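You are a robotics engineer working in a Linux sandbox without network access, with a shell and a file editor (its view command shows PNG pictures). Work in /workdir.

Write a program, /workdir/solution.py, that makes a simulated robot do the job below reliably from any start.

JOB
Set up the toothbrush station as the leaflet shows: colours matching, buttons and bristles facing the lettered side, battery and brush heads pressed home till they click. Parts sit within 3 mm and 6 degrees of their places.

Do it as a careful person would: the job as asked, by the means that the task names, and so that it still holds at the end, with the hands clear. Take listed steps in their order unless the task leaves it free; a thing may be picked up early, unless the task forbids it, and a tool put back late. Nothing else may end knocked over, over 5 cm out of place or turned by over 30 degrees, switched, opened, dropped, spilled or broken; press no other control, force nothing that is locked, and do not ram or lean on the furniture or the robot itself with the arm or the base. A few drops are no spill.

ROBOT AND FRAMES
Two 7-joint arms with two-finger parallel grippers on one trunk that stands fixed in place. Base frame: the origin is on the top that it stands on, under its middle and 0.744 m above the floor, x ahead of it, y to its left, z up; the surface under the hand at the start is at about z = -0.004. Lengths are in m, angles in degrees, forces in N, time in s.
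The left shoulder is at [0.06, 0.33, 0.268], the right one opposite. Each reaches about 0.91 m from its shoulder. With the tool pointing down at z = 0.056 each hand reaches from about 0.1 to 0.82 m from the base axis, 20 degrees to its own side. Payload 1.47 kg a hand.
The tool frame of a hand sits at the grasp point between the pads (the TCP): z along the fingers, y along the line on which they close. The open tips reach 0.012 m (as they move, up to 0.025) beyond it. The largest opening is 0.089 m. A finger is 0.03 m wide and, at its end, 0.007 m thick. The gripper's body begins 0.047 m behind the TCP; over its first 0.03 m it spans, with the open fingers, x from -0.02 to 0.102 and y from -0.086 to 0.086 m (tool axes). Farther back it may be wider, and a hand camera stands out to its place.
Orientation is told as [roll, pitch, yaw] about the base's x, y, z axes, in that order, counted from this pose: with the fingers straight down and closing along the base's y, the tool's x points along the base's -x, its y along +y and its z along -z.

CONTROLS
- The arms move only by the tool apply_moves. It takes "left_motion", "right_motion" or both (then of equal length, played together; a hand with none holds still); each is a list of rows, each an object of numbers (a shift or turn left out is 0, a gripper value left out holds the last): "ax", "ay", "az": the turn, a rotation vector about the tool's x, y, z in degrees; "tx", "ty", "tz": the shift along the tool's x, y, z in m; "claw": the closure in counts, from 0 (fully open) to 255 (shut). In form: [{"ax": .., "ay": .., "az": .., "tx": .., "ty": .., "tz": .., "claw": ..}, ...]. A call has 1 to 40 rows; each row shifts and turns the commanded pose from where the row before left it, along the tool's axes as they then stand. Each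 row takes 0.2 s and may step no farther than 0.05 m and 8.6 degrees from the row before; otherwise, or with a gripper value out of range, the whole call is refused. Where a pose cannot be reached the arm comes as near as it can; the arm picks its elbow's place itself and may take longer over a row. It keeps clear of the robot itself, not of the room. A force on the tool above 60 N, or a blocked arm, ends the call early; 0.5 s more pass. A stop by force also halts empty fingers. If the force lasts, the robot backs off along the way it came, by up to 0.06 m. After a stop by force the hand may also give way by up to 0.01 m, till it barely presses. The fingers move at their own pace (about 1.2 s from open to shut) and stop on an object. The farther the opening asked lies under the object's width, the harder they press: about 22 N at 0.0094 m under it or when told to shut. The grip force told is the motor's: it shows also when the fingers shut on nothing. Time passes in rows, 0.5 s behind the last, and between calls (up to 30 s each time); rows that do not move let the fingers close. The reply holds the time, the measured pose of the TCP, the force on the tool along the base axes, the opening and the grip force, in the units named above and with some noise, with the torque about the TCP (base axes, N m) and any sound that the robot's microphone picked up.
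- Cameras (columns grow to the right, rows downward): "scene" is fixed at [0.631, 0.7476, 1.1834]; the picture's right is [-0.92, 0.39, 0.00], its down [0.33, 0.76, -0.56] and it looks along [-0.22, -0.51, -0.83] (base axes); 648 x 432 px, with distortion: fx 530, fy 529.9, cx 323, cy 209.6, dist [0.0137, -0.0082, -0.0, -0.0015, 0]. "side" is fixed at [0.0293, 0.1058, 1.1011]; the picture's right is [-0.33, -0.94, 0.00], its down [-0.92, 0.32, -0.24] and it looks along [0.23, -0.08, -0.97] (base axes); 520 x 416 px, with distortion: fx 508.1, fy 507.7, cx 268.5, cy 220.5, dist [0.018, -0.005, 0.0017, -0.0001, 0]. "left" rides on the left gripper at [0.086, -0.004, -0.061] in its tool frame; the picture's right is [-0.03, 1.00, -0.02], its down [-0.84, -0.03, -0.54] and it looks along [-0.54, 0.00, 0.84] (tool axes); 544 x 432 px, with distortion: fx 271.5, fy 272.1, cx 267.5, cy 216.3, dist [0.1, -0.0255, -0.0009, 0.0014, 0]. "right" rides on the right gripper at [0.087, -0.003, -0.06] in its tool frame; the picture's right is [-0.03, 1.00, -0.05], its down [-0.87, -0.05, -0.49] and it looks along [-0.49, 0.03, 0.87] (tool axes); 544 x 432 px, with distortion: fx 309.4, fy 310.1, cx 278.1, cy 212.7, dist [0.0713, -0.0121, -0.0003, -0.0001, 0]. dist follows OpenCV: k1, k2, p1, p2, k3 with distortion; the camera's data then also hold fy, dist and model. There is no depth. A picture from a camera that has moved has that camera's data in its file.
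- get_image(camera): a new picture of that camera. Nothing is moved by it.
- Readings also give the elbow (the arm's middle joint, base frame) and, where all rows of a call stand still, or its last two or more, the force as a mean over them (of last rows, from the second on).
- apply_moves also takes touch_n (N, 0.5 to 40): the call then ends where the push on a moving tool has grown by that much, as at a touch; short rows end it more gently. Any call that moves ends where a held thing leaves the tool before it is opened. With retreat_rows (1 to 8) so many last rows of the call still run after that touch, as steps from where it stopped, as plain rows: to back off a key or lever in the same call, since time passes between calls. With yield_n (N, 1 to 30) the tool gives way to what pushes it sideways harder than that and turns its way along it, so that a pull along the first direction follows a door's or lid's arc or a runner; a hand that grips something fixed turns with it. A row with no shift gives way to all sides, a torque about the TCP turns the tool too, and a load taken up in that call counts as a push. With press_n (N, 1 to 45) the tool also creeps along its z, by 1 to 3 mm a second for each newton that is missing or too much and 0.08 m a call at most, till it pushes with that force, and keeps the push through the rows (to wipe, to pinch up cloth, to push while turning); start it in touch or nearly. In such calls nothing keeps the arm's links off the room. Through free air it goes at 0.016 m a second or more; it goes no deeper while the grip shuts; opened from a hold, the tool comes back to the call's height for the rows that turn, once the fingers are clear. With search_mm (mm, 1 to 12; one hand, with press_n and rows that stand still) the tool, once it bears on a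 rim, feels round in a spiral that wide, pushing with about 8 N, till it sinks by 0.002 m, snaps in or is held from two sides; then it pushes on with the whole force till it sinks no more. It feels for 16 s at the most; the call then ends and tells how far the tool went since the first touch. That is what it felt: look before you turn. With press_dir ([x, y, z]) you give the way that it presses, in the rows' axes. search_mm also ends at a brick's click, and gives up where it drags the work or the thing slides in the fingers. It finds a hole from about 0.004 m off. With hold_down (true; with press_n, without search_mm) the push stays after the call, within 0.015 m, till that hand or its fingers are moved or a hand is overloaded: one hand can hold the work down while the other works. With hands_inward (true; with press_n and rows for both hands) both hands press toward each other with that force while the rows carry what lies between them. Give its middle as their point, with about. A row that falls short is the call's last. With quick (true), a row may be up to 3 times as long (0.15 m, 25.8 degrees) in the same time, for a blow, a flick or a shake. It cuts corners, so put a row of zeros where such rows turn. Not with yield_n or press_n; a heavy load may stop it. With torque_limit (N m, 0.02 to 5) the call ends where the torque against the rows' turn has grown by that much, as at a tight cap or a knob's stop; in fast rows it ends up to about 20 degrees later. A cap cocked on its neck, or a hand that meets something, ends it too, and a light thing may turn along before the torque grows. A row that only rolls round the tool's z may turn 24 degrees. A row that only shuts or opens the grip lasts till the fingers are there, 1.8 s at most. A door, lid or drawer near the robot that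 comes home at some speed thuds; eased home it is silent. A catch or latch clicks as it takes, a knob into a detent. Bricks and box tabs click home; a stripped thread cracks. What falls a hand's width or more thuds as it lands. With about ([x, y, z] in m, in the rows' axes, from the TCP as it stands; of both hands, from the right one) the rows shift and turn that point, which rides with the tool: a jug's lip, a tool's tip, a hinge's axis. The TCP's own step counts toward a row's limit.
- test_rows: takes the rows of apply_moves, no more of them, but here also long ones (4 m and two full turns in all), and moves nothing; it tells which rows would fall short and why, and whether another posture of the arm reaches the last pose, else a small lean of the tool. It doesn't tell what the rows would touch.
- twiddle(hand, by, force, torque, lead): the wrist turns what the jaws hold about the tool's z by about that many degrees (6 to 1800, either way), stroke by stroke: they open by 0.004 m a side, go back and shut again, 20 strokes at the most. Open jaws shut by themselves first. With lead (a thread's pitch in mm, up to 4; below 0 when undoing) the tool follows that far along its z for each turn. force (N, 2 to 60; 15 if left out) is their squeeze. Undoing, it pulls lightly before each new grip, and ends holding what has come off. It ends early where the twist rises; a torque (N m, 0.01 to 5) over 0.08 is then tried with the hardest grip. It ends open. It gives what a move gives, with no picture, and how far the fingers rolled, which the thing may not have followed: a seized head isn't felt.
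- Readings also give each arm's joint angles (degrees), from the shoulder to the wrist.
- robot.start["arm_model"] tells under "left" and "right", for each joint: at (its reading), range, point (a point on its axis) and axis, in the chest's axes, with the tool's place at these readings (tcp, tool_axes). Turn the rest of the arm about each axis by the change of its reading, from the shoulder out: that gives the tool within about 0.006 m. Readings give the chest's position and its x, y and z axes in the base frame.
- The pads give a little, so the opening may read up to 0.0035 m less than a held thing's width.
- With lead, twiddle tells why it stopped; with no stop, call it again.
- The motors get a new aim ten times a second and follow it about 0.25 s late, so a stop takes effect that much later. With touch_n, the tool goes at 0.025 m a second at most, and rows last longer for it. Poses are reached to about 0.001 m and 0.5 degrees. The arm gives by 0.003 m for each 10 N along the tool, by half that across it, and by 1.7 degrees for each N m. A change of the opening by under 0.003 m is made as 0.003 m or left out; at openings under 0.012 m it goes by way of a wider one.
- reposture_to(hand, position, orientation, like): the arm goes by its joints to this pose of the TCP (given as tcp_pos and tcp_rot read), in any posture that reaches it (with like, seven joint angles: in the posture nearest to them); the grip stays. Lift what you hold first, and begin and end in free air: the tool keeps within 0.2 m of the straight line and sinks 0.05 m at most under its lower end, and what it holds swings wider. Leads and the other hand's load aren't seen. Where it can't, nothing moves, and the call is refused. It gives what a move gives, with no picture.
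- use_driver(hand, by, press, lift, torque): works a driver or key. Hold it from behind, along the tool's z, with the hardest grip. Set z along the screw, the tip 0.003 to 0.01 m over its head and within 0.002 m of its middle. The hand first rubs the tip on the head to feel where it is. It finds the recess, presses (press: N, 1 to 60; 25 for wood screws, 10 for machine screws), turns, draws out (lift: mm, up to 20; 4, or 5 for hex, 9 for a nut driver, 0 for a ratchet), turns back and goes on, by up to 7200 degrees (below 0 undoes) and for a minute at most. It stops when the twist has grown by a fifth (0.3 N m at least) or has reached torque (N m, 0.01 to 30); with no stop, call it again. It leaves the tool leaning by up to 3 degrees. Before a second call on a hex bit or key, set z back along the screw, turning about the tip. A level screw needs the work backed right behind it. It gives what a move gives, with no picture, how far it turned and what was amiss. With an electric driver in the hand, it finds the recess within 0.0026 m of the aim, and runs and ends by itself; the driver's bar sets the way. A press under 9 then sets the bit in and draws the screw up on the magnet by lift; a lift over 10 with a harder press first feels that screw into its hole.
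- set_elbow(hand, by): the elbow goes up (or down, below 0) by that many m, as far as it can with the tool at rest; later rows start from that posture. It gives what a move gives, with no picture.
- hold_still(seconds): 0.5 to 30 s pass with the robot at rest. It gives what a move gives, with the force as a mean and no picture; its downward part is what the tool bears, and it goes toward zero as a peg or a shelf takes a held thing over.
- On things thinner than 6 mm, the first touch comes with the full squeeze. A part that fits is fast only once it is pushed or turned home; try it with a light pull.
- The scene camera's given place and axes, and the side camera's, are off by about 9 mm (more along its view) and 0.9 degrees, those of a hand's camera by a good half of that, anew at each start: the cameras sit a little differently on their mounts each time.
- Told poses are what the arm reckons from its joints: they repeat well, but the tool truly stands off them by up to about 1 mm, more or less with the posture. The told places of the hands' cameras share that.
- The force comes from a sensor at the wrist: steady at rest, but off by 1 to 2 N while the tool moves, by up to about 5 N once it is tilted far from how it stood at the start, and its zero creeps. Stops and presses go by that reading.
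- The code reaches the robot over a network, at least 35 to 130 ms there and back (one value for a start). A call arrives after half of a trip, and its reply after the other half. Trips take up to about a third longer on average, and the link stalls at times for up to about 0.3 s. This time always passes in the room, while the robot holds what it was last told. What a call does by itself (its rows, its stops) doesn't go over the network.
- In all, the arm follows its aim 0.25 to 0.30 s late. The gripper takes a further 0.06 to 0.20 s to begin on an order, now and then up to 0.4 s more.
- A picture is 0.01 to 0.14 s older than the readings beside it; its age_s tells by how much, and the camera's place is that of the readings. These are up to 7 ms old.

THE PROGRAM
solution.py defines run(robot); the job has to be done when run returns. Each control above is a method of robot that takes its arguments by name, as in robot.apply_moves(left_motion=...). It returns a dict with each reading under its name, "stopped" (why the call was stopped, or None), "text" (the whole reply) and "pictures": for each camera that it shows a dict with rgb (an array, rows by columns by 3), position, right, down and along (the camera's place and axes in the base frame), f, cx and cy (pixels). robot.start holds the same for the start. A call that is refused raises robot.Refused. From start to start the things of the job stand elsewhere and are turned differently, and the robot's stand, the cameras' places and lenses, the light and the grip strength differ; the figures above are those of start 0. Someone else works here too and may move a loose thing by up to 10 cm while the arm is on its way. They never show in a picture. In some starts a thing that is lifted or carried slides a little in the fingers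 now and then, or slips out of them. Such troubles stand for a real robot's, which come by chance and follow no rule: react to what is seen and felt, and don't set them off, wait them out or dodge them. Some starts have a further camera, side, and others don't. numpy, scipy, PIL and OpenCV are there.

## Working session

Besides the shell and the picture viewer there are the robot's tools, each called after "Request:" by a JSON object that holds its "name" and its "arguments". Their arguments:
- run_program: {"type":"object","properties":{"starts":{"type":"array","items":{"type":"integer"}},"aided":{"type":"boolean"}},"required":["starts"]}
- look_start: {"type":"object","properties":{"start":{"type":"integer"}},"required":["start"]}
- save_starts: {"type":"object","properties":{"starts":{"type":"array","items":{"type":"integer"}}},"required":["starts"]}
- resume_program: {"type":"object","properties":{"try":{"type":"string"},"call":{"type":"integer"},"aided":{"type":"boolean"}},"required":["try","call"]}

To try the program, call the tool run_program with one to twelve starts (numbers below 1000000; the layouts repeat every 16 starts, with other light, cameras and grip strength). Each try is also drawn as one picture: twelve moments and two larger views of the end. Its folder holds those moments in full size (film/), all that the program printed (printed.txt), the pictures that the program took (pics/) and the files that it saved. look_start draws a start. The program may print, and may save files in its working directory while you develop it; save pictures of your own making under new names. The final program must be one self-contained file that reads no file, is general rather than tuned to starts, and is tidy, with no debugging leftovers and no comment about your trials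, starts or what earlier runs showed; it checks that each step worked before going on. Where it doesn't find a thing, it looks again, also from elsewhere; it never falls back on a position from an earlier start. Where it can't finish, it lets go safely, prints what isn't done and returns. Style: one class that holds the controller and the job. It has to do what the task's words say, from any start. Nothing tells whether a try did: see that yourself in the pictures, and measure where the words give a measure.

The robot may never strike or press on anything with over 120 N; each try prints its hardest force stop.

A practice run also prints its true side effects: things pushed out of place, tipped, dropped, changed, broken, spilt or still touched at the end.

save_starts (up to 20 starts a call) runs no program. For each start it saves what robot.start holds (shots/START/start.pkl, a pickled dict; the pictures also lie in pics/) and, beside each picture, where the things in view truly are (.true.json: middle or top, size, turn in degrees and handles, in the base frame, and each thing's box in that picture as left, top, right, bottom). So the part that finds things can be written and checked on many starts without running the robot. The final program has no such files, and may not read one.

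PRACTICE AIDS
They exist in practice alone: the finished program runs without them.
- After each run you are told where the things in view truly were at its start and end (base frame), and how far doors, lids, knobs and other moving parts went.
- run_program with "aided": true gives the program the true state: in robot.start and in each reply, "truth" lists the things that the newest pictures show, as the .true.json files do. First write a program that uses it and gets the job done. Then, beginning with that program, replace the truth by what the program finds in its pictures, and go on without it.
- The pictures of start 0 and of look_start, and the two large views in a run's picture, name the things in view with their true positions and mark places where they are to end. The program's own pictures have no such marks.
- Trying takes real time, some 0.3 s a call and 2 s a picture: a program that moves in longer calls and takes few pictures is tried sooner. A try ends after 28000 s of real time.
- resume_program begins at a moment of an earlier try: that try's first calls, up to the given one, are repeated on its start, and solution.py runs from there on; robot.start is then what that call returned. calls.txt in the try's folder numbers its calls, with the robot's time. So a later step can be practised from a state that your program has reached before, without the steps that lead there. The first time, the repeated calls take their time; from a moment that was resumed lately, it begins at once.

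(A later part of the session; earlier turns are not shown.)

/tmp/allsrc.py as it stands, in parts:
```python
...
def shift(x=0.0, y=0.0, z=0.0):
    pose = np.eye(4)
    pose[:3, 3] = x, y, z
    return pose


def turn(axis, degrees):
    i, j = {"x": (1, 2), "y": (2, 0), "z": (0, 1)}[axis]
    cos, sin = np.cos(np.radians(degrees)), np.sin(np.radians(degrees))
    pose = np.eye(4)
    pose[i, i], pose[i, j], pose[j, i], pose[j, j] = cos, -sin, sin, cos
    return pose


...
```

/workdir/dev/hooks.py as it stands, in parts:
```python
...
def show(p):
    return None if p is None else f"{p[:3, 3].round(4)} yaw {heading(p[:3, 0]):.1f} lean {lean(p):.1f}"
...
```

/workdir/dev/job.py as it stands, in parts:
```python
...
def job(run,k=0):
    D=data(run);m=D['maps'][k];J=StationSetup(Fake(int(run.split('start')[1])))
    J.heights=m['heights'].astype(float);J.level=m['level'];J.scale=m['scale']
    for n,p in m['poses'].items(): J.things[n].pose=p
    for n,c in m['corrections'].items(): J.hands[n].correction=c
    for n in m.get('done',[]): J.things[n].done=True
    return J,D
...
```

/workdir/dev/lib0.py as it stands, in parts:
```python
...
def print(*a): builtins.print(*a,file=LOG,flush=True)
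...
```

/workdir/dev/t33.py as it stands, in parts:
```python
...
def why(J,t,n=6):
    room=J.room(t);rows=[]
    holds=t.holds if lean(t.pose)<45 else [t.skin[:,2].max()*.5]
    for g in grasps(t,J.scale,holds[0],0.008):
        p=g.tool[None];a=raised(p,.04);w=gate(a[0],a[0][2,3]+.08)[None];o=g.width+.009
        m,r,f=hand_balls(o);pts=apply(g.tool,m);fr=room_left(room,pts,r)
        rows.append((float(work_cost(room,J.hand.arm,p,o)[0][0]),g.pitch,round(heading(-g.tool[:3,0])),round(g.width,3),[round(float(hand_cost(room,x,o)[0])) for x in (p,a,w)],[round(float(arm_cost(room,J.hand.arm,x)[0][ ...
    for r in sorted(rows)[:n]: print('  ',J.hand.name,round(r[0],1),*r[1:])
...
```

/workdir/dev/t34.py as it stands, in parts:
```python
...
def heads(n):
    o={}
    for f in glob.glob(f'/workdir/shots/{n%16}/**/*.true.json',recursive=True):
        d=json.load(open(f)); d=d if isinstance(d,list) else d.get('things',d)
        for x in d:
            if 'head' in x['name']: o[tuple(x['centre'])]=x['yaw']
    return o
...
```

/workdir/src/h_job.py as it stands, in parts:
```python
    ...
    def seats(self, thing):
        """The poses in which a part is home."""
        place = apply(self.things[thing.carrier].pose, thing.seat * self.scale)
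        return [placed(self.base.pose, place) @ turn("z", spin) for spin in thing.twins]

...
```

```bash
cd /workdir && cat src/e_arm.py src/f_control.py
```

```text
# ---------------------------------------------------------------- hand and arm

WIDEST = 0.0887
PAD = 0.016  # half the width of a finger
GIVE = 0.0003  # how far the arm yields to a newton, at least
FIRM = 48  # the hardest press, in newtons
# Where a part is tried that meets a rim: along and across the fingers, in mm.
PECKS = (((0, 0), (-1.3, 0), (1.3, 0), (0, -1.2), (0, 1.2)),
         ((0, 0), (-1.2, -1.1), (1.2, 1.1), (-1.2, 1.1), (1.2, -1.1), (-2.6, 0), (2.6, 0)),
         ((0, 0),))


def tip_reach(opening):
    """How far the fingertips reach beyond the TCP; they swing on 55 mm links."""
    return 0.0252 - 0.055 + np.sqrt(0.055 ** 2 - (opening / 2 - 0.009) ** 2)


def hand_solids(opening):
    """The fingers and the body of a hand, in its tool frame."""
    g, t = opening / 2 / MM, tip_reach(opening) / MM
    fingers = [block(UNSEEN, (-x, x), (s * (g + near), s * (g + far)), (t - back, t - front))
               for x, near, far, front, back in ((16, 0, 7, 0, 42), (9, 0, 14, 10, 50),
                                                 (15, 0, 19, 39, 62), (8, 15, 33, 50, 72),
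                                                 (8, 30, 50, 60, 92)) for s in (-1, 1)]
    body = [block(UNSEEN, (-27, 27), (-52, 52), (-110, -46)),
            block(UNSEEN, (-59, -25), (-17, 17), (-120, -81)),
            block(UNSEEN, (68, 114), (-19, 19), (-100, -56)),
            block(UNSEEN, (30, 80), (-12, 12), (-125, -88)),
            block(UNSEEN, (-44, 44), (-50, 50), (-290, -85))]
    return fingers, body


def hand_balls(opening):
    """Balls that fill a hand: their middles, their radii and which belong to the fingers."""
    fingers, body = hand_solids(opening)
    rows = []
    for solid in fingers + body:
        radius = solid.half.min() if solid is body[-1] else min(solid.half.min(), 0.013)
        axes = [np.linspace(-h, h, int(np.ceil(1.15 * h / radius)) + 1) for h in solid.half - radius]
        rows += [(*(solid.at + middle), radius, any(solid is f for f in fingers))
                 for middle in itertools.product(*axes)]
    rows = np.array(rows)
    return rows[:, :3], rows[:, 3], rows[:, 4] > 0


def make_arm(start, hand):
    model = start["arm_model"][hand]
    chest = shift(*start["chest position"])
    chest[:3, :3] = np.transpose(start["chest axes"])
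    tool = shift(*model["tcp"])
    tool[:3, :3] = np.transpose(model["tool_axes"])
    return Record(side=SIDES[hand], at=np.array(model["at"]), range=np.array(model["range"]),
                  points=apply(chest, model["point"]), tool=chest @ tool,
                  axes=unit(np.array(model["axis"]) @ chest[:3, :3].T))


def arm_frames(arm, joints):
    """The joints' axes and points and the tool's pose, for rows of joint angles."""
    frame = np.tile(np.eye(4), (len(joints), 1, 1))
    axes, points = [], []
    for axis, point, angles in zip(arm.axes, arm.points, np.radians(joints - arm.at).T):
        axes.append(frame[:, :3, :3] @ axis)
        points.append(frame[:, :3, :3] @ point + frame[:, :3, 3])
        step = np.tile(np.eye(4), (len(joints), 1, 1))
        step[:, :3, :3] = Rotation.from_rotvec(np.outer(angles, axis)).as_matrix()
        step[:, :3, 3] = point - step[:, :3, :3] @ point
        frame = frame @ step
    return np.stack(axes, 1), np.stack(points, 1), frame @ arm.tool


def postures(arm, poses):
    """Joint angles with the elbow on top for tool poses, the joints' points and the misses."""
    bearing = heading((poses[:, :3, 3] - 0.25 * poses[:, :3, 2] - arm.points[0]).T)
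    joints = np.tile([0.0, -30, 0, 120, 0, 80, 0], (len(poses), 1))
    joints[:, 0] = -arm.side * bearing
    joints[:, 6] = arm.side * wrap(heading(poses[:, :3, 1].T) + 90 - bearing)
    for index in range(20):
        axes, points, tools = arm_frames(arm, joints)
        turns = Rotation.from_matrix(poses[:, :3, :3] @ tools[:, :3, :3].transpose(0, 2, 1))
        error = np.hstack([poses[:, :3, 3] - tools[:, :3, 3], 0.3 * turns.as_rotvec()])
        rates = np.dstack([np.cross(axes, tools[:, None, :3, 3] - points), 0.3 * axes])
        if index == 10:
            joints[:, 6] = wrap(joints[:, 6])
        wish = joints * [1, 1, 0, 1, 1, 1, 1]
        wish[:, 6] = wish[:, 6].clip(*(arm.range[6] + [10, -10]))
        pull = np.where(wish != joints, 0.05 * (index >= 10), 0.0)
        pull[:, 2] = 2e-4
        step = np.linalg.solve(rates @ rates.transpose(0, 2, 1) + (pull + 3e-4)[..., None] * np.eye(7),
                               rates @ error[..., None] + (pull * np.radians(wish - joints))[..., None])
        joints += np.degrees(step[..., 0] / np.maximum(1, np.abs(step).max(1) / 0.45))
    return joints, points, np.linalg.norm(error, axis=1)


def shortfall(gaps_left, wished):
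    """The cost of a gap: none from the wished size on, and forbidding where there is none."""
    return 4 * np.clip(1 - gaps_left / wished, 0, None) ** 2 + 20 * (gaps_left < 0)


def room_left(room, points, radii):
    return room.tree.query(points, distance_upper_bound=0.12)[0].clip(max=0.12) - radii


def hand_cost(room, poses, opening, finger_gap=0.008):
    """How tight it is for a hand at each of some poses."""
    middles, radii, is_finger = hand_balls(opening)
    points = middles @ poses[:, :3, :3].transpose(0, 2, 1) + poses[:, None, :3, 3]
    free = room_left(room, points, radii)
    above = np.minimum(free, points[..., 2] - radii - room.level) - 0.004
    return shortfall(free[:, is_finger].min(1), finger_gap) + shortfall(above[:, ~is_finger].min(1), 0.025)


def arm_cost(room, arm, poses):
    """How awkward each of some poses is for the arm, and the wrist's roll there."""
    joints, points, miss = postures(arm, poses)
    forearm = np.stack([points[:, 3] + t * (points[:, 4] - points[:, 3]) for t in (0, 0.5, 0.75, 1)], 1)
    free = np.minimum(room_left(room, forearm, 0.052), forearm[..., 2] - 0.06 - room.level).min(1)
    spare = np.minimum(joints - arm.range[:, 0], arm.range[:, 1] - joints).min(1)
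    bent = np.minimum(joints[:, 5] - 2, 160 - joints[:, 5])
    cost = (shortfall(free, 0.035) + shortfall(spare - 2, 20) / 2 + shortfall(bent, 25) / 2
            + shortfall(joints[:, 3] - 12, 30) + ramp(joints[:, 1], -65, -85)
            + (joints[:, 2] / 40) ** 2 + (joints[:, 4] / 70) ** 2 + 30 * (miss > 0.006))
    return cost, joints[:, 6]


def work_cost(room, arm, poses, opening):
    """The cost of working at each of some poses, with the way up from there, and the wrist's roll."""
    poses = np.array(poses)
    above = raised(poses, 0.04)
    away = np.array([gate(pose, pose[2, 3] + 0.08) for pose in above])
    cost, roll = arm_cost(room, arm, poses)
    tightness = np.max([hand_cost(room, p, opening) for p in (poses, above, away)], axis=0)
    return tightness + np.maximum(cost, arm_cost(room, arm, away)[0]), roll


def points_down(tool):
    """Tells whether a pose of the tool will do to put something down."""
    return lean(tool) > 117 and abs(tool[2, 1]) < 0.2


def gate(pose, height, pull=0.0):
    """The pose from which a hand comes down: higher, drawn back and nearer the table's middle."""
    rise = max(0.0, height - pose[2, 3])
    across = pull * unit(np.array([0.38, 0.6 * pose[1, 3]]) - pose[:2, 3])
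    return shift(*(across - pose[:2, 2] * min(rise, 0.1)), rise) @ pose


def within_reach(arm, pose):
    """A pose, drawn toward the shoulder if the arm would be too stretched there."""
    inward = unit((arm.points[0] - pose[:3, 3]) * [1, 1, 0])
    trials = np.array([shift(*pull * inward) @ pose for pull in np.arange(0, 0.3, 0.015)])
    joints, _, miss = postures(arm, trials)
    return trials[np.argmax((miss < 0.003) & (joints[:, 3] > 42))]


def swing(arm, first, last, spin):
    """Poses that lead round the shoulder from one pose to another, turning by about spin."""
    yaw = heading(last[:3, 1]) - heading(first[:3, 1])
    yaw = spin + wrap(yaw - spin)
    tilt = untwist(inverse(first) @ turn("z", -yaw) @ last)
    start, end = (np.array([np.hypot(*p[:2]), heading(p), p[2]])
                  for p in (first[:3, 3] - arm.points[0], last[:3, 3] - arm.points[0]))
    length = np.linalg.norm((end - start) * [1, np.radians(max(start[0], end[0])), 1])
    count = int(max(length / 0.044, np.hypot(yaw, np.degrees(np.linalg.norm(tilt[3:]))) / 7.9)) + 1
    poses = []
    for t in np.arange(1, count + 1) / count:
        radius, bearing, z = start + t * (end - start)
        poses.append(placed(turn("z", t * yaw) @ first @ twist(t * tilt),
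                            arm.points[0] + around(np.radians(bearing), radius, z)))
    return poses


def rows_through(poses):
    steps = [untwist(inverse(first) @ second) for first, second in zip(poses, poses[1:])]
    return [dict(zip(("tx", "ty", "tz", "ax", "ay", "az"), map(float, (*s[:3], *np.degrees(s[3:])))))
            for s in steps]


def grasps(thing, scale, hold, dip=0.008, edge=0.0):
    """Ways to take a thing where it is, with the fingertips at this height on it.

    If it lies, they dip so far under its axis. It is held so far toward the pads' edge.
    """
    pose = placed(levelled(thing), thing.pose[:3, 3])
    points, spot = apply(pose, thing.skin * scale), apply(pose, UP * hold * scale)
    floor, height = points[:, 2].min(), np.ptp(points[:, 2])
    if lean(pose) < 45 or lean(pose) > 135:
        yaws = heading(pose[:3, 1]) + np.array(thing.spins)
    else:
        spot[2] = max(floor + 0.003, spot[2] - dip)
        yaws = heading(pose[:3, 2]) + np.array(SQUARE if thing.spins == SQUARE else (0, 180))
    for yaw in yaws:
        local = apply(inverse(shift(*spot) @ turn("z", yaw)), points)
        width = np.ptp(local[(np.abs(local[:, 0]) < PAD) & (local[:, 2] > -0.003), 1])
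        for pitch in (0, -15, 15, -30, 30, -36, 42, 53) if width < WIDEST - 0.009 else ():
            tool = tool_pose(spot, yaw, pitch)
            slope = tool[2, 0]
            lack = floor + 0.0015 + PAD * abs(slope) - spot[2]
            aside = np.clip(lack / max(abs(slope), 0.01), 0, 0.01) * np.sign(pitch * 1.0)
            lift = max(0, lack - aside * slope)
            tool = thing.pose @ inverse(pose) @ raised(tool @ shift(x=aside), lift)
            tool = shift(*edge * np.cross(tool[:3, 1], UP)) @ tool
            yield Record(tool=tool @ shift(z=-tip_reach(width)), width=width, pitch=pitch,
                         spin=wrap(yaw - heading(pose[:3, 1])), hold=hold, loss=lift / height)


# ---------------------------------------------------------------- the robot at work

class StationSetup:
    """The controller and the job. A step that goes wrong raises RuntimeError and is tried anew."""

    def __init__(self, robot):
        self.robot, self.reading = robot, robot.start
        self.hands = {}
        for name in SIDES:
            self.hand = self.hands[name] = Record(name=name, arm=make_arm(robot.start, name),
                                                  correction=np.eye(4), failures=[])
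            self.hand.aim = self.tool()
            self.hand.mount = inverse(self.tool()) @ camera_pose(robot.start["pictures"][name])
        self.base = Record(name="base", solids=BASE, skin=skin(BASE, 5 * MM), carrier="base",
                           pose=None, done=True)
        self.parts = make_parts()
        self.things = {thing.name: thing for thing in (self.base, *self.parts)}
        self.scale, self.level = 0.96, 0.0
        self.heights = np.zeros(GROUND.shape[:2])
        self.trunk = skin(TRUNK, 0.01)
        self.load = self.dropped = self.trouble = None
        self.ready = self.clicked = self.upset = self.finished = False

    # ------------------------------------------------------------ moving and sensing

    def read(self, name):
        return np.array(self.reading[f"{self.hand.name}_{name}"], float)

    def tool(self):
        pose = shift(*self.read("tcp_pos"))
        pose[:3, :3] = Rotation.from_euler("xyz", self.read("tcp_rot"), degrees=True).as_matrix()
        return pose @ turn("y", 180)

    def opening(self):
        return float(self.read("gripper_width").clip(0, WIDEST))

    def play(self, rows, **options):
        self.reading = self.robot.apply_moves(**{f"{self.hand.name}_motion": rows}, **options)
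        self.clicked |= any(sound in str(self.reading.get("heard")) for sound in ("snap", "click"))

    def arrived(self, goal):
        """Tells whether the last move got to its goal, and keeps track of the commanded pose."""
        there = not self.reading["stopped"] and np.all(np.less(apart(goal, self.tool()), (0.003, 2)))
        bearing = not self.reading["stopped"] and np.linalg.norm(self.read("wrist_force")) > 7
        share = 0.0 if bearing else 0.4 if there else 1.0
        self.hand.aim = goal @ twist(share * untwist(inverse(goal) @ self.tool()))
        if self.load:
            self.check_grip()
        return not self.reading["stopped"] and apart(goal, self.tool())[0] < 0.008

    def check_grip(self):
        """Notices by the opening if the load has slid far or is gone."""
        load, width = self.load, self.load.width
        load.width = self.opening()
        if load.width < 0.5 * width:
            load.thing.pose = shift(*(self.tool() @ load.pose)[:2, 3], self.level)
            self.dropped, self.load, load.thing.may_lie = load.thing, None, True
            raise RuntimeError(f"the {load.thing.name} slipped out of the fingers")
        if load.width < width - 0.002:
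            raise RuntimeError(f"the {load.thing.name} slid in the fingers")

    def follow(self, poses, **options):
        """Moves through poses; tells whether it got to the last one."""
        rows = rows_through([self.hand.aim, *stepped([self.hand.aim, *poses], 0.048, 8.4)])
        for first in range(0, len(rows), 40):
            self.play(rows[first:first + 40], **options)
            if self.reading["stopped"]:
                break
        return self.arrived(poses[-1])

    def go(self, *poses, **options):
        if not self.follow(poses, **options):
            raise RuntimeError("the hand was stopped on its way")

    def reposture(self, goal):
        """Goes by the joints to a pose, with the elbow on top; tells whether there was a way."""
        angles = Rotation.from_matrix((goal @ turn("y", 180))[:3, :3]).as_euler("xyz", degrees=True)
        like = postures(self.hand.arm, goal[None])[0][0].clip(*self.hand.arm.range.T)
        try:
            self.reading = self.robot.reposture_to(hand=self.hand.name, position=goal[:3, 3].tolist(),
                                                   orientation=angles.tolist(), like=like.tolist())
        except self.robot.Refused:
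            return False
        if not self.arrived(goal):
            raise RuntimeError("the arm was stopped on its way")
        return True

    def trial(self, poses):
        """What the robot says to a way through poses, without moving."""
        poses = poses[::-1][::len(poses) // 40 + 1][::-1]
        rows = rows_through([self.hand.aim, *poses])
        return self.robot.test_rows(**{f"{self.hand.name}_motion": rows})["text"]

    def grip(self, opening):
        opening = min(opening, WIDEST)
        if opening == 0 or abs(opening - self.opening()) > 0.002:
            self.play([{"claw": int(round(255 * (1 - opening / WIDEST)))}])

    def look(self):
        name = self.hand.name
        view = make_view(self.robot.get_image(camera=name)["pictures"][name], name)
        view.pose, view.tool, view.clear = view.told @ self.hand.correction, self.tool(), view.frame.copy()
        fingers, body = hand_solids(self.opening())
        calibrated = self.hand.correction[:3, 3].any()
        for solid in fingers + body[:1]:
            blank(view, view.clear, apply(view.tool, skin([solid], 1)), 3 if calibrated else 20)
        keep_view(self, view)
        return view

    # ------------------------------------------------------------ finding ways

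    def cloud(self, thing):
        return apply(thing.pose, thing.skin * self.scale)

    def others(self, *skipped):
        """The things whose places are known, without the load and the skipped ones."""
        skipped = [thing.name for thing in skipped] + ([self.load.thing.name] if self.load else [])
        return [t for t in self.things.values() if t.pose is not None and t.name not in skipped]

    def room(self, *skipped):
        """What the working hand has to keep clear of."""
        heights, ground = self.heights[::3, ::3], GROUND[::3, ::3]
        clouds = [self.trunk, *map(self.cloud, self.others(*skipped))]
        for z in np.arange(0, heights.max(), 0.015):
            clouds.append(np.c_[ground[heights > z], heights[heights > z] - z + self.level])
        for hand in self.hands.values():
            if hand is not self.hand:
                clouds.append(apply(self.parking(hand), skin(sum(hand_solids(WIDEST), []), 0.02)))
                clouds.append(skin([lathe(UNSEEN, PARKED_ARM, (55, 275 * hand.arm.side))], 0.015))
        return Record(tree=cKDTree(np.vstack(clouds)), level=self.level)

    @staticmethod
    def parking(hand):
        return tool_pose((0.28, 0.52 * hand.arm.side, 0.38), -90 * hand.arm.side)

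    def park(self):
        if apart(self.hand.aim, self.parking(self.hand))[0] > 0.01:
            self.travel(self.parking(self.hand))

    def use(self, name):
        """Parks the working hand if the other one is wanted."""
        if name != self.hand.name:
            self.park()
            self.hand = self.hands[name]

    def ceiling(self, way, margin):
        """The height of the tool at which it and its load pass over all parts near a way."""
        points = skin(sum(hand_solids(self.opening()), []), 1)
        if self.load:
            points = np.vstack([points, apply(self.load.pose, self.load.thing.skin * self.scale)])
        hang = -min((points @ pose[2, :3]).min() for pose in way)
        track = cKDTree([pose[:2, 3] for pose in way])
        tops = [self.cloud(thing)[:, 2].max() for thing in self.others()
                if track.query(self.cloud(thing)[::9, :2])[0].min() < margin]
        return max(tops + [self.level + 0.02]) + 0.025 + hang

    def route(self, goal, spin):
        """The poses between the way up from where the hand is and the way down to a goal."""
        start, arm, room = self.hand.aim, self.hand.arm, self.room()
        lowest = self.ceiling([start, *swing(arm, start, goal, spin)], 0.15)
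        best, least = None, np.inf
        for extra, pull in itertools.product((0, 0.05, 0.1, 0.17, 0.25), (0, 0.06, 0.12)):
            if (cost := 3 * extra + 4 * pull) < least:
                first, last = (within_reach(arm, gate(pose, lowest + extra, pull)) for pose in (start, goal))
                across = [first, *swing(arm, first, last, spin)]
                legs = stepped([start, first], 0.02, 9) + stepped([goal, last], 0.02, 9)
                cost += (hand_cost(room, np.array(legs), self.opening()).max()
                         + hand_cost(room, np.array(across), self.opening(), 0.025).max()
                         + self.load_cost(room, across + legs))
                if cost < least:
                    best, least = across, cost
        note("travel", round(least, 1), best[0][2, 3].round(3), "spin", round(spin))
        return best

    def travel(self, goal, beyond=()):
        """Goes up, across and down to a pose, in a posture that also reaches the poses beyond."""
        arm, joints = self.hand.arm, self.read("joint angles")
        usual, wanted = postures(arm, np.array([self.hand.aim, goal]))[0]
        way = self.route(goal, arm.side * (wanted - joints) @ [-1, 0, -1, 0, 0, 0, 1])
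        strayed = np.abs(usual - joints).max() > (55 if self.load else 30)
        if strayed or "short" in self.trial([*way, goal, *beyond]):
            height = min(self.ceiling(way, 0.25), 0.3)
            first, middle, last = (within_reach(arm, raised(pose, 0.05 + max(0, height - pose[2, 3])))
                                   for pose in (way[0], way[len(way) // 2], way[-1]))
            self.go(way[0], first)
            there = self.reposture(last) or any(self.reposture(halt) and self.reposture(last)
                                                for halt in (middle, raised(self.parking(self.hand), 0.05)))
            way = way[-1:]
            if not there or "short" in self.trial([*way, goal, *beyond]):
                self.hand.failures.append(([goal, *beyond][-1], 30))
                raise RuntimeError("the arm does not reach its goal")
        if self.load:
            self.go(*way)
            self.go(goal, touch_n=6)
        else:
            self.go(*way, goal)

    def load_cost(self, room, poses):
        if not self.load:
            return 0.0
        points = apply(self.load.pose, self.load.thing.skin[::5] * self.scale)
        return shortfall(min(room_left(room, apply(pose, points), 0.003).min() for pose in poses), 0.01)

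    def ranked(self, options):
        """The options that may work, the best first; poses that have failed count against them."""
        poses = np.array([option.poses for option in options])
        costs = np.array([option.cost for option in options])
        for failed, penalty in self.hand.failures if options else ():
            change = np.abs(poses - failed)
            alike = (change[..., :3, 3].max(2) < 0.02) & (change[..., :3, :3].max((2, 3)) < 0.12)
            costs += penalty * alike.any(1)
        return sorted((altered(option, total=cost + getattr(option, "later", 0))
                       for option, cost in zip(options, costs) if cost < 20), key=lambda option: option.total)

    def first_reachable(self, options):
        """The best of some options whose poses the robot agrees to, or None."""
        for _ in range(25):
            if not (options := self.ranked(options)):
                break
            refused = [pose for pose in options[0].poses
                       if re.search(r"no clear posture|would meet[^;]*; short by 0\.0[0-4]", self.trial([pose]))]
            if not refused:
                return options[0]
            self.hand.failures += [(pose, 30) for pose in refused]
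        return None
```

```bash
cd /workdir && cat src/g_seeing.py dev/t38.py dev/t33.py dev/job.py dev/hooks.py
```

```text
    # ------------------------------------------------------------ seeing

    def viewing(self, point, far, yaw, tilt):
        """The pose of the tool whose camera sees a point from so far, tilted off the vertical."""
        pose = tool_pose((0, 0, 0), yaw, 28 - tilt)
        sight = self.hand.mount[:3, 3] + far * turn("y", -28)[:3, 2]
        return placed(pose, point - apply(pose, sight))

    def look_at(self, point, far, yaw, tilt, thing=None):
        """A view of a point from as near to the wanted place as there is room for."""
        self.grip(WIDEST)
        options = np.array(list(itertools.product(
            far + np.array([0, 0.06, 0.13, 0.22]), yaw + np.arange(-180, 180, 20),
            {tilt, max(tilt - 15, 0), max(tilt - 30, 0), tilt + 15})))
        poses = np.array([self.viewing(point, *option) for option in options])
        room = self.room()
        cost = (np.sum(((options - (far, yaw, tilt)) / (0.12, 60, 22)) ** 2, 1)
                + hand_cost(room, poses, WIDEST, 0.045) + arm_cost(room, self.hand.arm, poses)[0])
        if thing:
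            eyes = (poses @ self.hand.mount)[:, None, :3, 3]
            rays = point + unit(eyes - point) * np.arange(0.03, 0.2, 0.01)[:, None]
            hiding = self.room(thing, self.base, self.things[thing.carrier])
            cost += 3 * ramp(room_left(hiding, rays, 0).min(1), 0.018, 0.006)
        cost -= cost.min()
        best = self.first_reachable([Record(poses=[pose], cost=cost) for pose, cost in zip(poses, cost)])
        if best is None:
            raise RuntimeError("there is no place to look from")
        self.travel(best.poses[0])
        return self.look()

    def uncovered(self, view, thing, pose=None):
        """A view without the other parts: all of them, or those that may hide a part at a pose."""
        clear, eye = view.clear.copy(), view.pose[:2, 3]
        for other in self.others(thing, self.base):
            if pose is None or thing is self.base or (
                    other.name != thing.carrier
                    and np.hypot(*other.pose[:2, 3] - eye) < np.hypot(*pose[:2, 3] - eye) - 0.005):
                blank(view, clear, self.cloud(other)[other.skin[:, 2] >= other.done * other.entry], 2)
        if self.load and self.load.thing is not thing:
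            blank(view, clear, apply(view.tool @ self.load.pose, self.load.thing.skin * self.scale), 3)
        return altered(view, clear=clear)

    def company(self, thing, pose):
        """The solids that are joined to a thing at this pose, in its frame."""
        if thing is self.base:
            return []
        solids = [altered(solid, at=solid.at + other.seat) for other in self.parts
                  if other.done and other.carrier == thing.name for solid in other.solids]
        if self.on_seat(thing, pose) and apart(pose, self.seat_of(thing, pose))[0] < 0.005:
            solids += [altered(solid, at=solid.at - thing.seat, backdrop=True)
                       for solid in self.things[thing.carrier].solids]
        return solids

    def fit(self, views, thing, pose, spread, pivot=None, yaw=0.0):
        """Fits a thing to what the others leave in sight; the spread's axes are turned by yaw."""
        frame, solids = turn("z", yaw), thing.solids + self.company(thing, pose)
        turned = [altered(self.uncovered(view, thing, pose), pose=inverse(frame) @ view.pose)
                  for view in views]
        pivot = thing.skin.mean(0) * self.scale if pivot is None else pivot
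        fit = fit_pose(turned, solids, inverse(frame) @ pose, self.scale, spread, pivot)
        keep_fit(self, views, thing, solids, pose, frame @ fit.pose, fit)
        return altered(fit, pose=frame @ fit.pose)

    def overview(self, offset):
        """Views of the whole table, from places that are shifted by an offset."""
        views = []
        for name in sorted(SIDES, key=lambda name: name != self.hand.name):
            self.use(name)
            self.grip(WIDEST)
            side = SIDES[name]
            for x, y in ((0.24, 0.47), (0.5, 0.45), (0.5, 0.16), (0.21, 0.16)):
                point = np.array([x + abs(offset) / 2, (y + offset) * side, 0])
                self.travel(self.viewing(point, 0.47, -90 * side, 0))
                views.append(self.look())
        return views

    def base_views(self, sights):
        """Views of the base by both hands; a sight is a point on it, a distance, a yaw and a tilt."""
        views = []
        for name in sorted(SIDES, key=lambda name: name != self.hand.name):
            self.use(name)
            for point, far, yaw, tilt in sights:
                point = apply(self.base.pose, np.array(point) * MM)
                views.append(self.look_at(point, far, yaw * SIDES[name], tilt))
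        return views

    def calibrate_on(self, views, reaches):
        """Finds the base's pose, the kit's size, the table's height and the cameras' true mounts."""
        result = calibrate([self.uncovered(view, self.base) for view in views],
                           self.base.pose, self.scale,
                           {name: hand.correction for name, hand in self.hands.items()}, reaches)
        note("calibration", result.pose[:3, 3], heading(result.pose[:3, 0]).round(1), round(result.scale, 4), round(result.quality, 2), [(untwist(c) * [1e3, 1e3, 1e3, 57.3, 57.3, 57.3]).round(1) for c in result.corrections.values()])
        if result.quality < 0.45:
            raise RuntimeError("the station base is not seen clearly")
        self.base.pose, self.scale, self.level = result.pose, result.scale, result.pose[2, 3]
        for name, correction in result.corrections.items():
            self.hands[name].correction = correction
        for view in views:
            view.pose = view.told @ result.corrections[view.hand]

    def get_ready(self, offset):
        """Surveys the table and calibrates, first from afar and then from near by."""
        for self.hand in self.hands.values():
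            self.go(gate(self.hand.aim, 0.4))
            if not self.reposture(self.parking(self.hand)):
                self.park()
        views = self.overview(offset)
        self.base.pose = find_base(views, self.level)
        if self.base.pose is None:
            raise RuntimeError("the station base is not in sight")
        over = self.base_views([((0, 0, 0), 0.385, -100, 28), ((0, 0, 0), 0.345, -180, 8),
                                ((0, 0, 0), 0.385, -260, 28)])
        self.calibrate_on(views + over, (16, 12, 6, 3))
        self.map_clutter(views + over)
        for thing in sorted(self.parts, key=lambda thing: thing.least):
            thing.pose = self.search(thing, views + over, True)
        self.map_clutter(views + over)
        points = sorted([(-95, 10, 35), (-30, 0, 35), (35, 10, 35)], key=lambda p: -apply(self.base.pose, p)[1])
        near = self.base_views([(points[0], 0.16, -110, 35), (points[1], 0.2, -180, 20),
                                (points[2], 0.16, -250, 35)])
        self.calibrate_on(over + near, (5, 3, 2, 2))
        self.ready = True
        for thing in sorted(self.parts, key=lambda thing: -thing.merit):
            if thing.pose is not None and thing.merit < thing.least + DOUBT and not self.close_in(thing):
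                thing.missed.append(self.cloud(thing).mean(0))
                thing.pose, thing.merit = None, 0.0
        keep_map(self)

    def refit(self, views, thing, spread, starts=()):
        """Corrects the pose of the base or of a seated part, and of all that it carries."""
        fit = max((self.fit(views, thing, pose, spread) for pose in (thing.pose, *starts)
                   if pose is not None), key=lambda fit: fit.quality)
        if fit.quality > 0.25:
            change = fit.pose @ inverse(thing.pose)
            for other in self.things.values():
                if other.done and thing.name in (other.name, other.carrier, self.things[other.carrier].carrier):
                    other.pose = change @ other.pose

    def search(self, thing, views, region, least=0.0):
        """The pose of the best sighting of a part in a region, on the table or the station, or None."""
        taken = [self.trunk[self.trunk[:, 2] < 0.02], *map(self.cloud, self.others(thing, self.base))]
        margin = 0.45 * np.ptp(thing.skin[:, :2], axis=0).min()
        region = region & (gaps(self.heights < 0.02) < 0.02) & ~footprint(np.vstack(taken), margin)
        station = gaps(footprint(self.cloud(self.base), 0.004))
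        places = [(views, region & (station > 0), lift) for lift in thing.lifts]
        if self.ready and (region & (station == 0)).any():
            bare = [self.uncovered(view, thing) for view in views]
            places += [(bare, region & (station < 0.03), lift) for lift in LEDGES]
        best, most = None, max(least, thing.least)
        for seen, area, lift in places:
            level, uneven = self.level + lift * MM * self.scale, lift in LEDGES or thing.spins != SQUARE
            for rotation in thing.rests if thing.may_lie else thing.rests[:1]:
                for fit in sightings(seen, thing, self.scale, area, level, rotation, uneven):
                    merit = fit.quality + fit.vote - 0.04 * (lean(rotation) > 45) - 0.05 * (lift in LEDGES)
                    if merit > most:
                        best, most, thing.merit = fit.pose, merit, merit
                if most > thing.least + DOUBT and thing.spins != SQUARE:
                    break
            if most > thing.least + 0.2:
                break
        note("search", thing.name, [v.index for v in views], round(most, 2), show(best))
        return best

    def map_clutter(self, views):
        """Maps what else stands on the table, from views of all of it."""
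        robot = footprint(self.trunk[self.trunk[:, 2] < 0.02], 0.05)
        kit = footprint(np.vstack([self.cloud(thing) for thing in self.others()]), 0.012)
        self.heights = clutter(views, self.level, robot | kit)
        keep_map(self)

    def close_views(self, thing, farther=0.0):
        """Two near views of a part, from its front if it has one."""
        middle = apply(thing.pose, thing.skin.mean(0) * self.scale)
        far = 0.15 + 0.55 * thing.skin[:, 2].max() + farther
        yaw = heading(-self.hand.aim[:3, 0])
        if len(thing.twins) == 1 and lean(thing.pose) < 45:
            yaws = heading(thing.pose[:3, 1]) + np.array([-35, 35])
        elif thing.mark and thing.mark[2][2] and lean(thing.pose) > 45:
            yaws = heading(thing.pose[:3, 2]) + np.array([0, 180])
        else:
            yaws = [yaw, yaw - 60 * np.sign(self.read("joint angles")[6]) * self.hand.arm.side]
        return [self.look_at(middle, far, wanted, 35, thing)
                for wanted in sorted(yaws, key=lambda wanted: abs(wrap(wanted - yaw)))]

    def check_neighbours(self, views, thing):
        """Searches round a part for others that are in doubt or are no longer where they were."""
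        for other in self.undone():
            found = None
            if other is not thing and other.pose is not None and apart(other.pose, thing.pose)[0] < 0.2:
                fit = self.fit(views, other, other.pose, (2, 2, 0, 0, 0, 0))
                if fit.share > 0.8 and fit.quality < 0.25:
                    found = self.search(other, views, footprint(self.cloud(other), 0.15))
            elif other is not thing and other.merit < other.least + DOUBT:
                found = self.search(other, views, footprint(self.cloud(thing), 0.15), other.merit)
            other.pose = other.pose if found is None else found

    def close_in(self, thing):
        """Finds a loose part from near by; where it has been moved, first from farther off."""
        farther = 0.0
        for index in range(7):
            if abs(thing.pose[1, 3]) > 0.1:
                self.use("left" if thing.pose[1, 3] > 0 else "right")
            before, views = self.cloud(thing), self.close_views(thing, farther)
            found = self.search(thing, views, footprint(before, 0.15 + farther / 2))
            if found is None:
                farther += 0.1
                if farther > 0.25:
                    break
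                continue
            turned = len(thing.twins) == 1 and lean(found) < 45 and apart(thing.pose, found)[1] > 30
            thing.pose = found
            if not farther and (index > 2 or not turned) and np.hypot(*(self.cloud(thing) - before).mean(0)[:2]) < 0.03:
                self.check_neighbours(views, thing)
                return True
            farther = 0.0
        return False

    def locate(self, thing, offset=0.0):
        """Finds a loose part near where it was, or else anywhere on the table."""
        if thing.pose is not None and self.close_in(thing):
            return
        views = self.overview(offset)
        self.refit(views, self.base, (6, 6, 0, 0, 0, 3), [find_base(views, self.level)])
        thing.pose = self.search(thing, views, ~footprint(np.reshape(thing.missed, (-1, 3)), 0.03))
        if thing.pose is not None:
            self.map_clutter(views)
            if self.close_in(thing):
                return
            thing.missed.append(self.cloud(thing).mean(0))
        thing.may_lie |= thing.pose is None or len(thing.missed) > 1
        thing.pose = None
        raise RuntimeError(f"the {thing.name} is not in sight")

# offline plan of the whole job from a run's map
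from t34 import *
import time
for run in sys.argv[1:]:
    run=run.replace('_','_start');J,D=job(run,1);H=heads(int(run.split('start')[1]))
    for t,(c,yaw) in zip(J.parts[-3:],H.items()): t.pose=shift(c[0],c[1],J.level+.01*J.scale)@turn('z',yaw)
    J.use=lambda name,J=J:setattr(J,'hand',J.hands[name]);J.locate=lambda *a:None;out=[];t0=time.time()
    def take(m): out.append(f"{m.thing.name.split()[-1][:3]} {J.hand.name[0]}{m.cost:.0f}"+(f"/{m.pitch}" if m.pitch else ''));m.thing.pose=m.goal;m.thing.done=False
    J.take=take;J.set_down=lambda g:out.append('A' if lean(g)<45 else 'F');J.insert=lambda t,g:out.append('|');J.check=lambda t:setattr(t,'done',True)
    for k in range(24):
        if not J.undone(): break
        t=J.undone()[0]
        if abs(t.pose[1,3])>0.1: J.use('left' if t.pose[1,3]>0 else 'right')
        try: J.move_on(t,0)
        except RuntimeError as e: out.append(str(e));break
    print(run[4:],round(time.time()-t0),' '.join(out).replace(' | ','|'),flush=True)
from job import *
def why(J,t,n=6):
    room=J.room(t);rows=[]
    holds=t.holds if lean(t.pose)<45 else [t.skin[:,2].max()*.5]
    for g in grasps(t,J.scale,holds[0],0.008):
        p=g.tool[None];a=raised(p,.04);w=gate(a[0],a[0][2,3]+.08)[None];o=g.width+.009
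        m,r,f=hand_balls(o);pts=apply(g.tool,m);fr=room_left(room,pts,r)
        rows.append((float(work_cost(room,J.hand.arm,p,o)[0][0]),g.pitch,round(heading(-g.tool[:3,0])),round(g.width,3),[round(float(hand_cost(room,x,o)[0])) for x in (p,a,w)],[round(float(arm_cost(room,J.hand.arm,x)[0][0])) for x in (p,w)],round(fr[f].min()*1e3),round(fr[~f].min()*1e3)))
    for r in sorted(rows)[:n]: print('  ',J.hand.name,round(r[0],1),*r[1:])
if __name__=='__main__':
  for run,call,name in (('013_start2',100,'battery'),('013_start7',680,"green handle's head"),('013_start11',260,'timer'),('013_start9',538,'green collar')):
    D=data(run);J,D=state(run,min(c for c in D['states'] if c>=call));t=J.things[name];print(run,name,core.show(t.pose),J.hand.name)
    for J.hand in J.hands.values(): why(J,t,3)
from t17 import *
import core
core.note=lambda *a:print(*a);core.show=lambda p:None if p is None else f"{p[:3, 3].round(4)} yaw {heading(p[:3, 0]):.1f} lean {lean(p):.1f}"
core.keep_fit=core.keep_map=core.keep_view=lambda *a:None
class Fake:
    Refused=KeyError
    def __init__(s,n): s.start=pickle.load(open(f'/workdir/shots/{n%16}/start.pkl','rb'))
    def test_rows(s,**k): return dict(text='ok')
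def job(run,k=0):
    D=data(run);m=D['maps'][k];J=StationSetup(Fake(int(run.split('start')[1])))
    J.heights=m['heights'].astype(float);J.level=m['level'];J.scale=m['scale']
    for n,p in m['poses'].items(): J.things[n].pose=p
    for n,c in m['corrections'].items(): J.hands[n].correction=c
    for n in m.get('done',[]): J.things[n].done=True
    return J,D
import zlib
def state(run,call):
    D=data(run);J=StationSetup(Fake(int(run.split('start')[1])))
    s=pickle.loads(zlib.decompress(D['states'][call]));vars(J).update(s['job']);J.heights=s['heights'].astype(float);J.hands=s['hands'];J.hand=J.hands[s['hand']]
    J.dropped=s['dropped'] and J.things[s['dropped']];J.load=s['load'] and Record(**dict(s['load'],thing=J.things[s['load']['thing']]));J.reading=s['reading']
    for k,t in s['things'].items(): vars(J.things[k]).update(t)
    return J,D


# ---- development hooks
import pickle as _pickle, time as _time, traceback as _tb
np.set_printoptions(precision=4, suppress=True, linewidth=220)
_LOG = open("log.txt", "w"); _D = dict(views=[], fits=[], maps=[]); _S = Record(t=0, n=0, truth={}, last=None, t0=_time.time())
def note(*a):
    print(f"[{_S.n} {_S.t:.0f}]", *a, file=_LOG, flush=True)
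def where():
    import sys
    return ">".join(f.name for f in _tb.extract_tb(sys.exc_info()[2]))
def show(p):
    return None if p is None else f"{p[:3, 3].round(4)} yaw {heading(p[:3, 0]):.1f} lean {lean(p):.1f}"
def keep_view(job, view):
    view.index = len(_D["views"])
    p = dict(_S.last["pictures"][view.hand]); p["rgb"] = cv2.imencode(".png", np.asarray(p["rgb"], np.uint8))[1]
    _D["views"].append(dict(picture=p, hand=view.hand, pose=view.pose, tool=view.tool, width=job.opening(), call=_S.n, truth=_S.last.get("truth"), clear=np.packbits(view.clear > 0)))
    for x in _S.last.get("truth") or []:
        old = _S.truth.setdefault(x["name"], [])
        if not any(np.abs(np.array(x["centre"]) - o["centre"]).max() < 0.0015 and abs(wrap(x["yaw"] - o["yaw"])) < 2 for o in old[-8 if "head" in x["name"] or "bin" in x["name"] else -1:]):
            old.append(x); note("   truth", x["name"], x["centre"], x["yaw"], x["tilt"])
def keep_fit(job, views, thing, solids, before, after, fit):
    _D["fits"].append(dict(views=[v.index for v in views], name=thing.name, solids=[vars(s) for s in solids], before=before, pose=after, quality=fit.quality, scale=job.scale))
    d = untwist(inverse(before) @ after)
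    note("  fit", len(_D["fits"]) - 1, thing.name, [v.index for v in views], f"q {fit.quality:.2f} sh {fit.share:.2f}", "d", ((after - before)[:3, 3] * 1000).round(1), np.degrees(d[3:]).round(1), show(after))
def keep_map(job):
    _D["maps"].append(dict(heights=job.heights.astype(np.float16), level=job.level, scale=job.scale, call=_S.n, done=[k for k, t in job.things.items() if t.done], poses={k: t.pose for k, t in job.things.items()}, corrections={k: h.correction for k, h in job.hands.items()}))
def keep_state(job):
    import zlib
    _D.setdefault("states", {})[_S.n] = zlib.compress(_pickle.dumps(dict(
        job={k: v for k, v in vars(job).items() if k in ("scale", "level", "trouble", "ready", "upset", "out_of_reach")}, heights=job.heights.astype(np.float16),
        hand=job.hand.name, dropped=job.dropped and job.dropped.name, load=job.load and dict(vars(job.load), thing=job.load.thing.name), hands=job.hands,
        things={k: {a: getattr(t, a) for a in ("pose", "done", "clicked", "missed") if hasattr(t, a)} for k, t in job.things.items()},
        reading={k: v for k, v in job.reading.items() if k not in ("pictures", "truth")})))
    note("STATE")
def load_state(job, blob):
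    import zlib
    s = _pickle.loads(zlib.decompress(blob)); vars(job).update(s["job"]); job.heights = s["heights"].astype(float); job.hands = s["hands"]; job.hand = job.hands[s["hand"]]
    job.dropped = s["dropped"] and job.things[s["dropped"]]; job.load = s["load"] and Record(**dict(s["load"], thing=job.things[s["load"]["thing"]])); job.reading = s["reading"]
    for k, t in s["things"].items(): vars(job.things[k]).update(t)
_RESUME = None
class _Spy:
    def __init__(s, r): s.r = r; s.start = r.start; s.Refused = r.Refused
    def __getattr__(s, name):
        def call(**k):
            _S.n += 1
            try: o = getattr(s.r, name)(**k)
            except s.r.Refused as e:
                note("REFUSED", name, e); raise
            _S.last = o; _S.t = o.get("time", _S.t)
            if name == "test_rows":
                if "short" in o["text"]: note("   test", o["text"][:200])
            elif name != "get_image":
                h = k.get("hand") or ("left" if "left_motion" in k else "right")
                extra = {a: b for a, b in o.items() if not a.startswith(("left", "right", "chest", "stopped in")) and a not in ("text", "time", "truth", "pictures", "arm_model") and b}
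                note("    .", name[:5], h[0], len(k.get(h + "_motion", [])), {a: b for a, b in k.items() if a in ("touch_n", "press_n", "search_mm", "yield_n")} or "", o[h + "_tcp_pos"], o[h + "_tcp_rot"], "F", o[h + "_wrist_force"], "w", o[h + "_gripper_width"], "q", np.round(o[h + "_joint angles"]).astype(int), str(extra).replace("the force on the tool changed by as much as was asked; the commanded pose now lies on the row's line, as far along as the tool got", "TOUCH").replace("; the commanded pose is now the measured one", ";=")[:400] if extra else "")
            return o
        return call
def run(robot):
    spy = _Spy(robot)
    if _RESUME:
        spy.start, blob, _S.n = _pickle.loads(_RESUME)
    job = StationSetup(spy)
    if _RESUME: load_state(job, blob)
    try: job.run()
    except Exception:
        note("CRASH", _tb.format_exc()); raise
    finally:
        note("END real", round(_time.time() - _S.t0), "cpu", round(_time.process_time()), "undone", [t.name for t in job.parts if not t.done])
        _pickle.dump(_D, open("data.pkl", "wb"))
```

```bash
cd /workdir && cat dev/t34.py | head -20; cat dev/build.py; cat dev/s.sh dev/tr.sh dev/l.sh; nproc; free -m; cat > dev/t39.py <<'E'
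from t34 import *
from t33 import why
run='013_start14';J,D=job(run,1);H=heads(14);print(H,core.show(J.base.pose))
for t,(c,yaw) in zip(J.parts[-3:],H.items()): t.pose=shift(c[0],c[1],J.level+.01*J.scale)@turn('z',yaw)
for t in J.parts[:-1]: t.pose=J.seats(t)[0];t.done=True
t=J.parts[-1];print(core.show(t.pose))
for J.hand in J.hands.values(): why(J,t,5)
t.pose=J.seats(t)[0];print(core.show(t.pose))
for J.hand in J.hands.values(): why(J,t,8)
E
cd dev && python t39.py
```

```text
from job import *
import json
core.note=lambda *a:None
def heads(n):
    o={}
    for f in glob.glob(f'/workdir/shots/{n%16}/**/*.true.json',recursive=True):
        d=json.load(open(f)); d=d if isinstance(d,list) else d.get('things',d)
        for x in d:
            if 'head' in x['name']: o[tuple(x['centre'])]=x['yaw']
    return o
if __name__=='__main__':
  for run in sys.argv[1:]:
    run=run.replace('_','_start');J,D=job(run,0);m=D['maps'][1];H=heads(int(run.split('start')[1]))
    for n,p in m['poses'].items():
        if 'head' not in n: J.things[n].pose=p
    V=[getview(D,i) for i in range(14)]
    for v in V: v.pose=v.told@m['corrections'][v.hand]
    t=J.parts[-1];region=(gaps(J.heights<0.02)<0.02)&~footprint(np.vstack([J.cloud(o) for o in J.others()]),0.005)
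    S=sorted(sightings(V,t,J.scale,region,J.level+0.01*J.scale,np.eye(4),False),key=lambda f:-f.quality-f.vote)
    print(run[4:],' '.join(f"{'T' if min(np.hypot(*(f.pose[:2,3]-h[:2])) for h in H)<0.008 else 'f'}{f.quality:.2f}+{f.vote:.2f}" for f in S),flush=True)
import glob,sys,re
s=''.join(open(f).read() for f in sorted(glob.glob('/workdir/src/[a-y]_*.py')))
if len(sys.argv)>1 and sys.argv[1]=='final':
    s=''.join(l for l in s.splitlines(True) if not re.match(r'\s*(note|keep_\w+)\(',l))
else: s+=open('/workdir/dev/hooks.py').read()
compile(s,'solution.py','exec');open('/workdir/solution.py','w').write(s);print(s.count('\n'),'lines')
#!/bin/bash
# condensed log of runs
for r in "$@"; do for d in /workdir/runs/$r; do echo "== $(basename $d)"; grep -E "${P:-GAP|PRESS|CHECK|TROUBLE|END|CRASH|Error|REFUSED|thud}" $d/log.txt | sed -E "s/^\[([0-9]+) [0-9]+\]/\1/; s/ +/ /g; s/\[ /[/g; s/ handle's head/-head/; s/persist>move_on>//; s/\. apply.*heard/heard/" | cut -c1-130 | tr '\n' '|'; echo; done; done
#!/bin/bash
# troubles of runs, repeats folded
for r in "$@"; do for d in /workdir/runs/$r; do echo -n "== $(basename $d): "; grep -E "TROUBLE|END|CRASH|Error" $d/log.txt | sed -E "s/^\[([0-9]+) [0-9]+\] TROUBLE/\1/; s/attempt>(step>)?(move_on>)?//; s/locate>close_in>close_views>/L>/; s/ handle's head/-head/g; s/the //g; s/undone.*//; s/hand was stopped on its way/STOP/; s/ out of fingers//; s/is no longer where it was/moved/; s/there is //" | awk '{k=$0; sub(/^[0-9]+ /,"",k); if(k==p){n++}else{if(n)printf "(x%d)",n+1; printf " | %s",$0; n=0}; p=k}END{print ""}'; done; done
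#!/bin/bash
# dev/l.sh RUN from to [grep -E pattern]
awk -F'[][ ]' -v a=$2 -v b=$3 '$2>=a && $2<=b' /workdir/runs/$1/log.txt | grep -v "travel" | grep -E "${4:-.}" | sed -E 's/ q \[[^]]*\]//; s/ +/ /g' | cut -c1-${W:-170}
2
               total        used        free      shared  buff/cache   available
Mem:            3983         520        3061          13         629        3463
Swap:              0           0           0
{(0.334, -0.305, 0.043): -100.0, (0.32, -0.33, 0.043): -104.0, (0.316, -0.431, 0.043): -102.0} [ 0.2007 -0.1217 -0.0045] yaw 2.5 lean 0.0
[ 0.316 -0.431  0.005] yaw -102.0 lean 0.0
   left 83.9 42 -12 0.01 [53, 53, 1] [30, 31] -4 1
   left 86.4 -36 168 0.01 [56, 56, 1] [30, 31] -4 -4
   left 87.2 42 168 0.01 [36, 36, 44] [44, 31] 5 -19
   left 87.3 53 -12 0.01 [56, 55, 33] [30, 31] -2 -10
   left 89.1 30 -12 0.01 [58, 59, 3] [30, 30] -5 -5
   right 55.3 42 -12 0.01 [53, 53, 1] [2, 2] -4 1
   right 55.9 -36 168 0.01 [56, 56, 1] [0, 0] -4 -4
   right 58.4 53 -12 0.01 [56, 55, 33] [2, 1] -2 -10
   right 58.9 -30 168 0.01 [58, 59, 3] [0, 0] -5 -5
   right 63.5 -15 168 0.01 [60, 62, 58] [2, 0] -5 -9
[ 0.2112 -0.1451  0.1524] yaw 2.5 lean 0.0
   left 0.0 0 92 0.01 [0, 0, 0] [0, 0] 28 49
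   left 0.0 15 92 0.01 [0, 0, 0] [0, 0] 28 50
   left 0.1 30 92 0.01 [0, 0, 0] [0, 0] 29 52
   left 0.1 -30 -88 0.01 [0, 0, 0] [0, 0] 29 52
   left 0.3 -15 -88 0.01 [0, 0, 0] [0, 0] 28 50
   left 0.6 -15 92 0.01 [0, 0, 1] [0, 0] 28 25
   left 0.6 -36 -88 0.01 [0, 0, 0] [1, 0] 29 53
   left 0.7 0 -88 0.01 [0, 0, 0] [1, 1] 28 50
   right 0.0 0 92 0.01 [0, 0, 0] [0, 0] 28 50
   right 0.0 0 -88 0.01 [0, 0, 0] [0, 0] 28 50
   right 0.0 -15 -88 0.01 [0, 0, 0] [0, 0] 28 50
   right 0.0 15 92 0.01 [0, 0, 0] [0, 0] 28 50
   right 0.0 -30 -88 0.01 [0, 0, 0] [0, 0] 29 52
   right 0.0 -36 -88 0.01 [0, 0, 0] [0, 0] 29 53
   right 0.1 30 92 0.01 [0, 0, 0] [0, 0] 29 52
   right 0.1 15 -88 0.01 [0, 0, 0] [0, 0] 28 50
```

```bash
cd /workdir && python dev/v.py 013_14 map 1 && ls shots/14/pics
```

```text
Traceback (most recent call last):
  File "/workdir/dev/v.py", line 29, in <module>
    D=data(sys.argv[1]);ims=[];lab=[];mode=sys.argv[2];ids=[int(a) for a in sys.argv[3:]]
  File "/workdir/dev/v.py", line 6, in data
    d=sorted(glob.glob(f'/workdir/runs/{run}'))[-1]
      ~~~~~~~~~~~~~~~~~~~~~~~~~~~~~~~~~~~~~~~~~^^^^
IndexError: list index out of range
```

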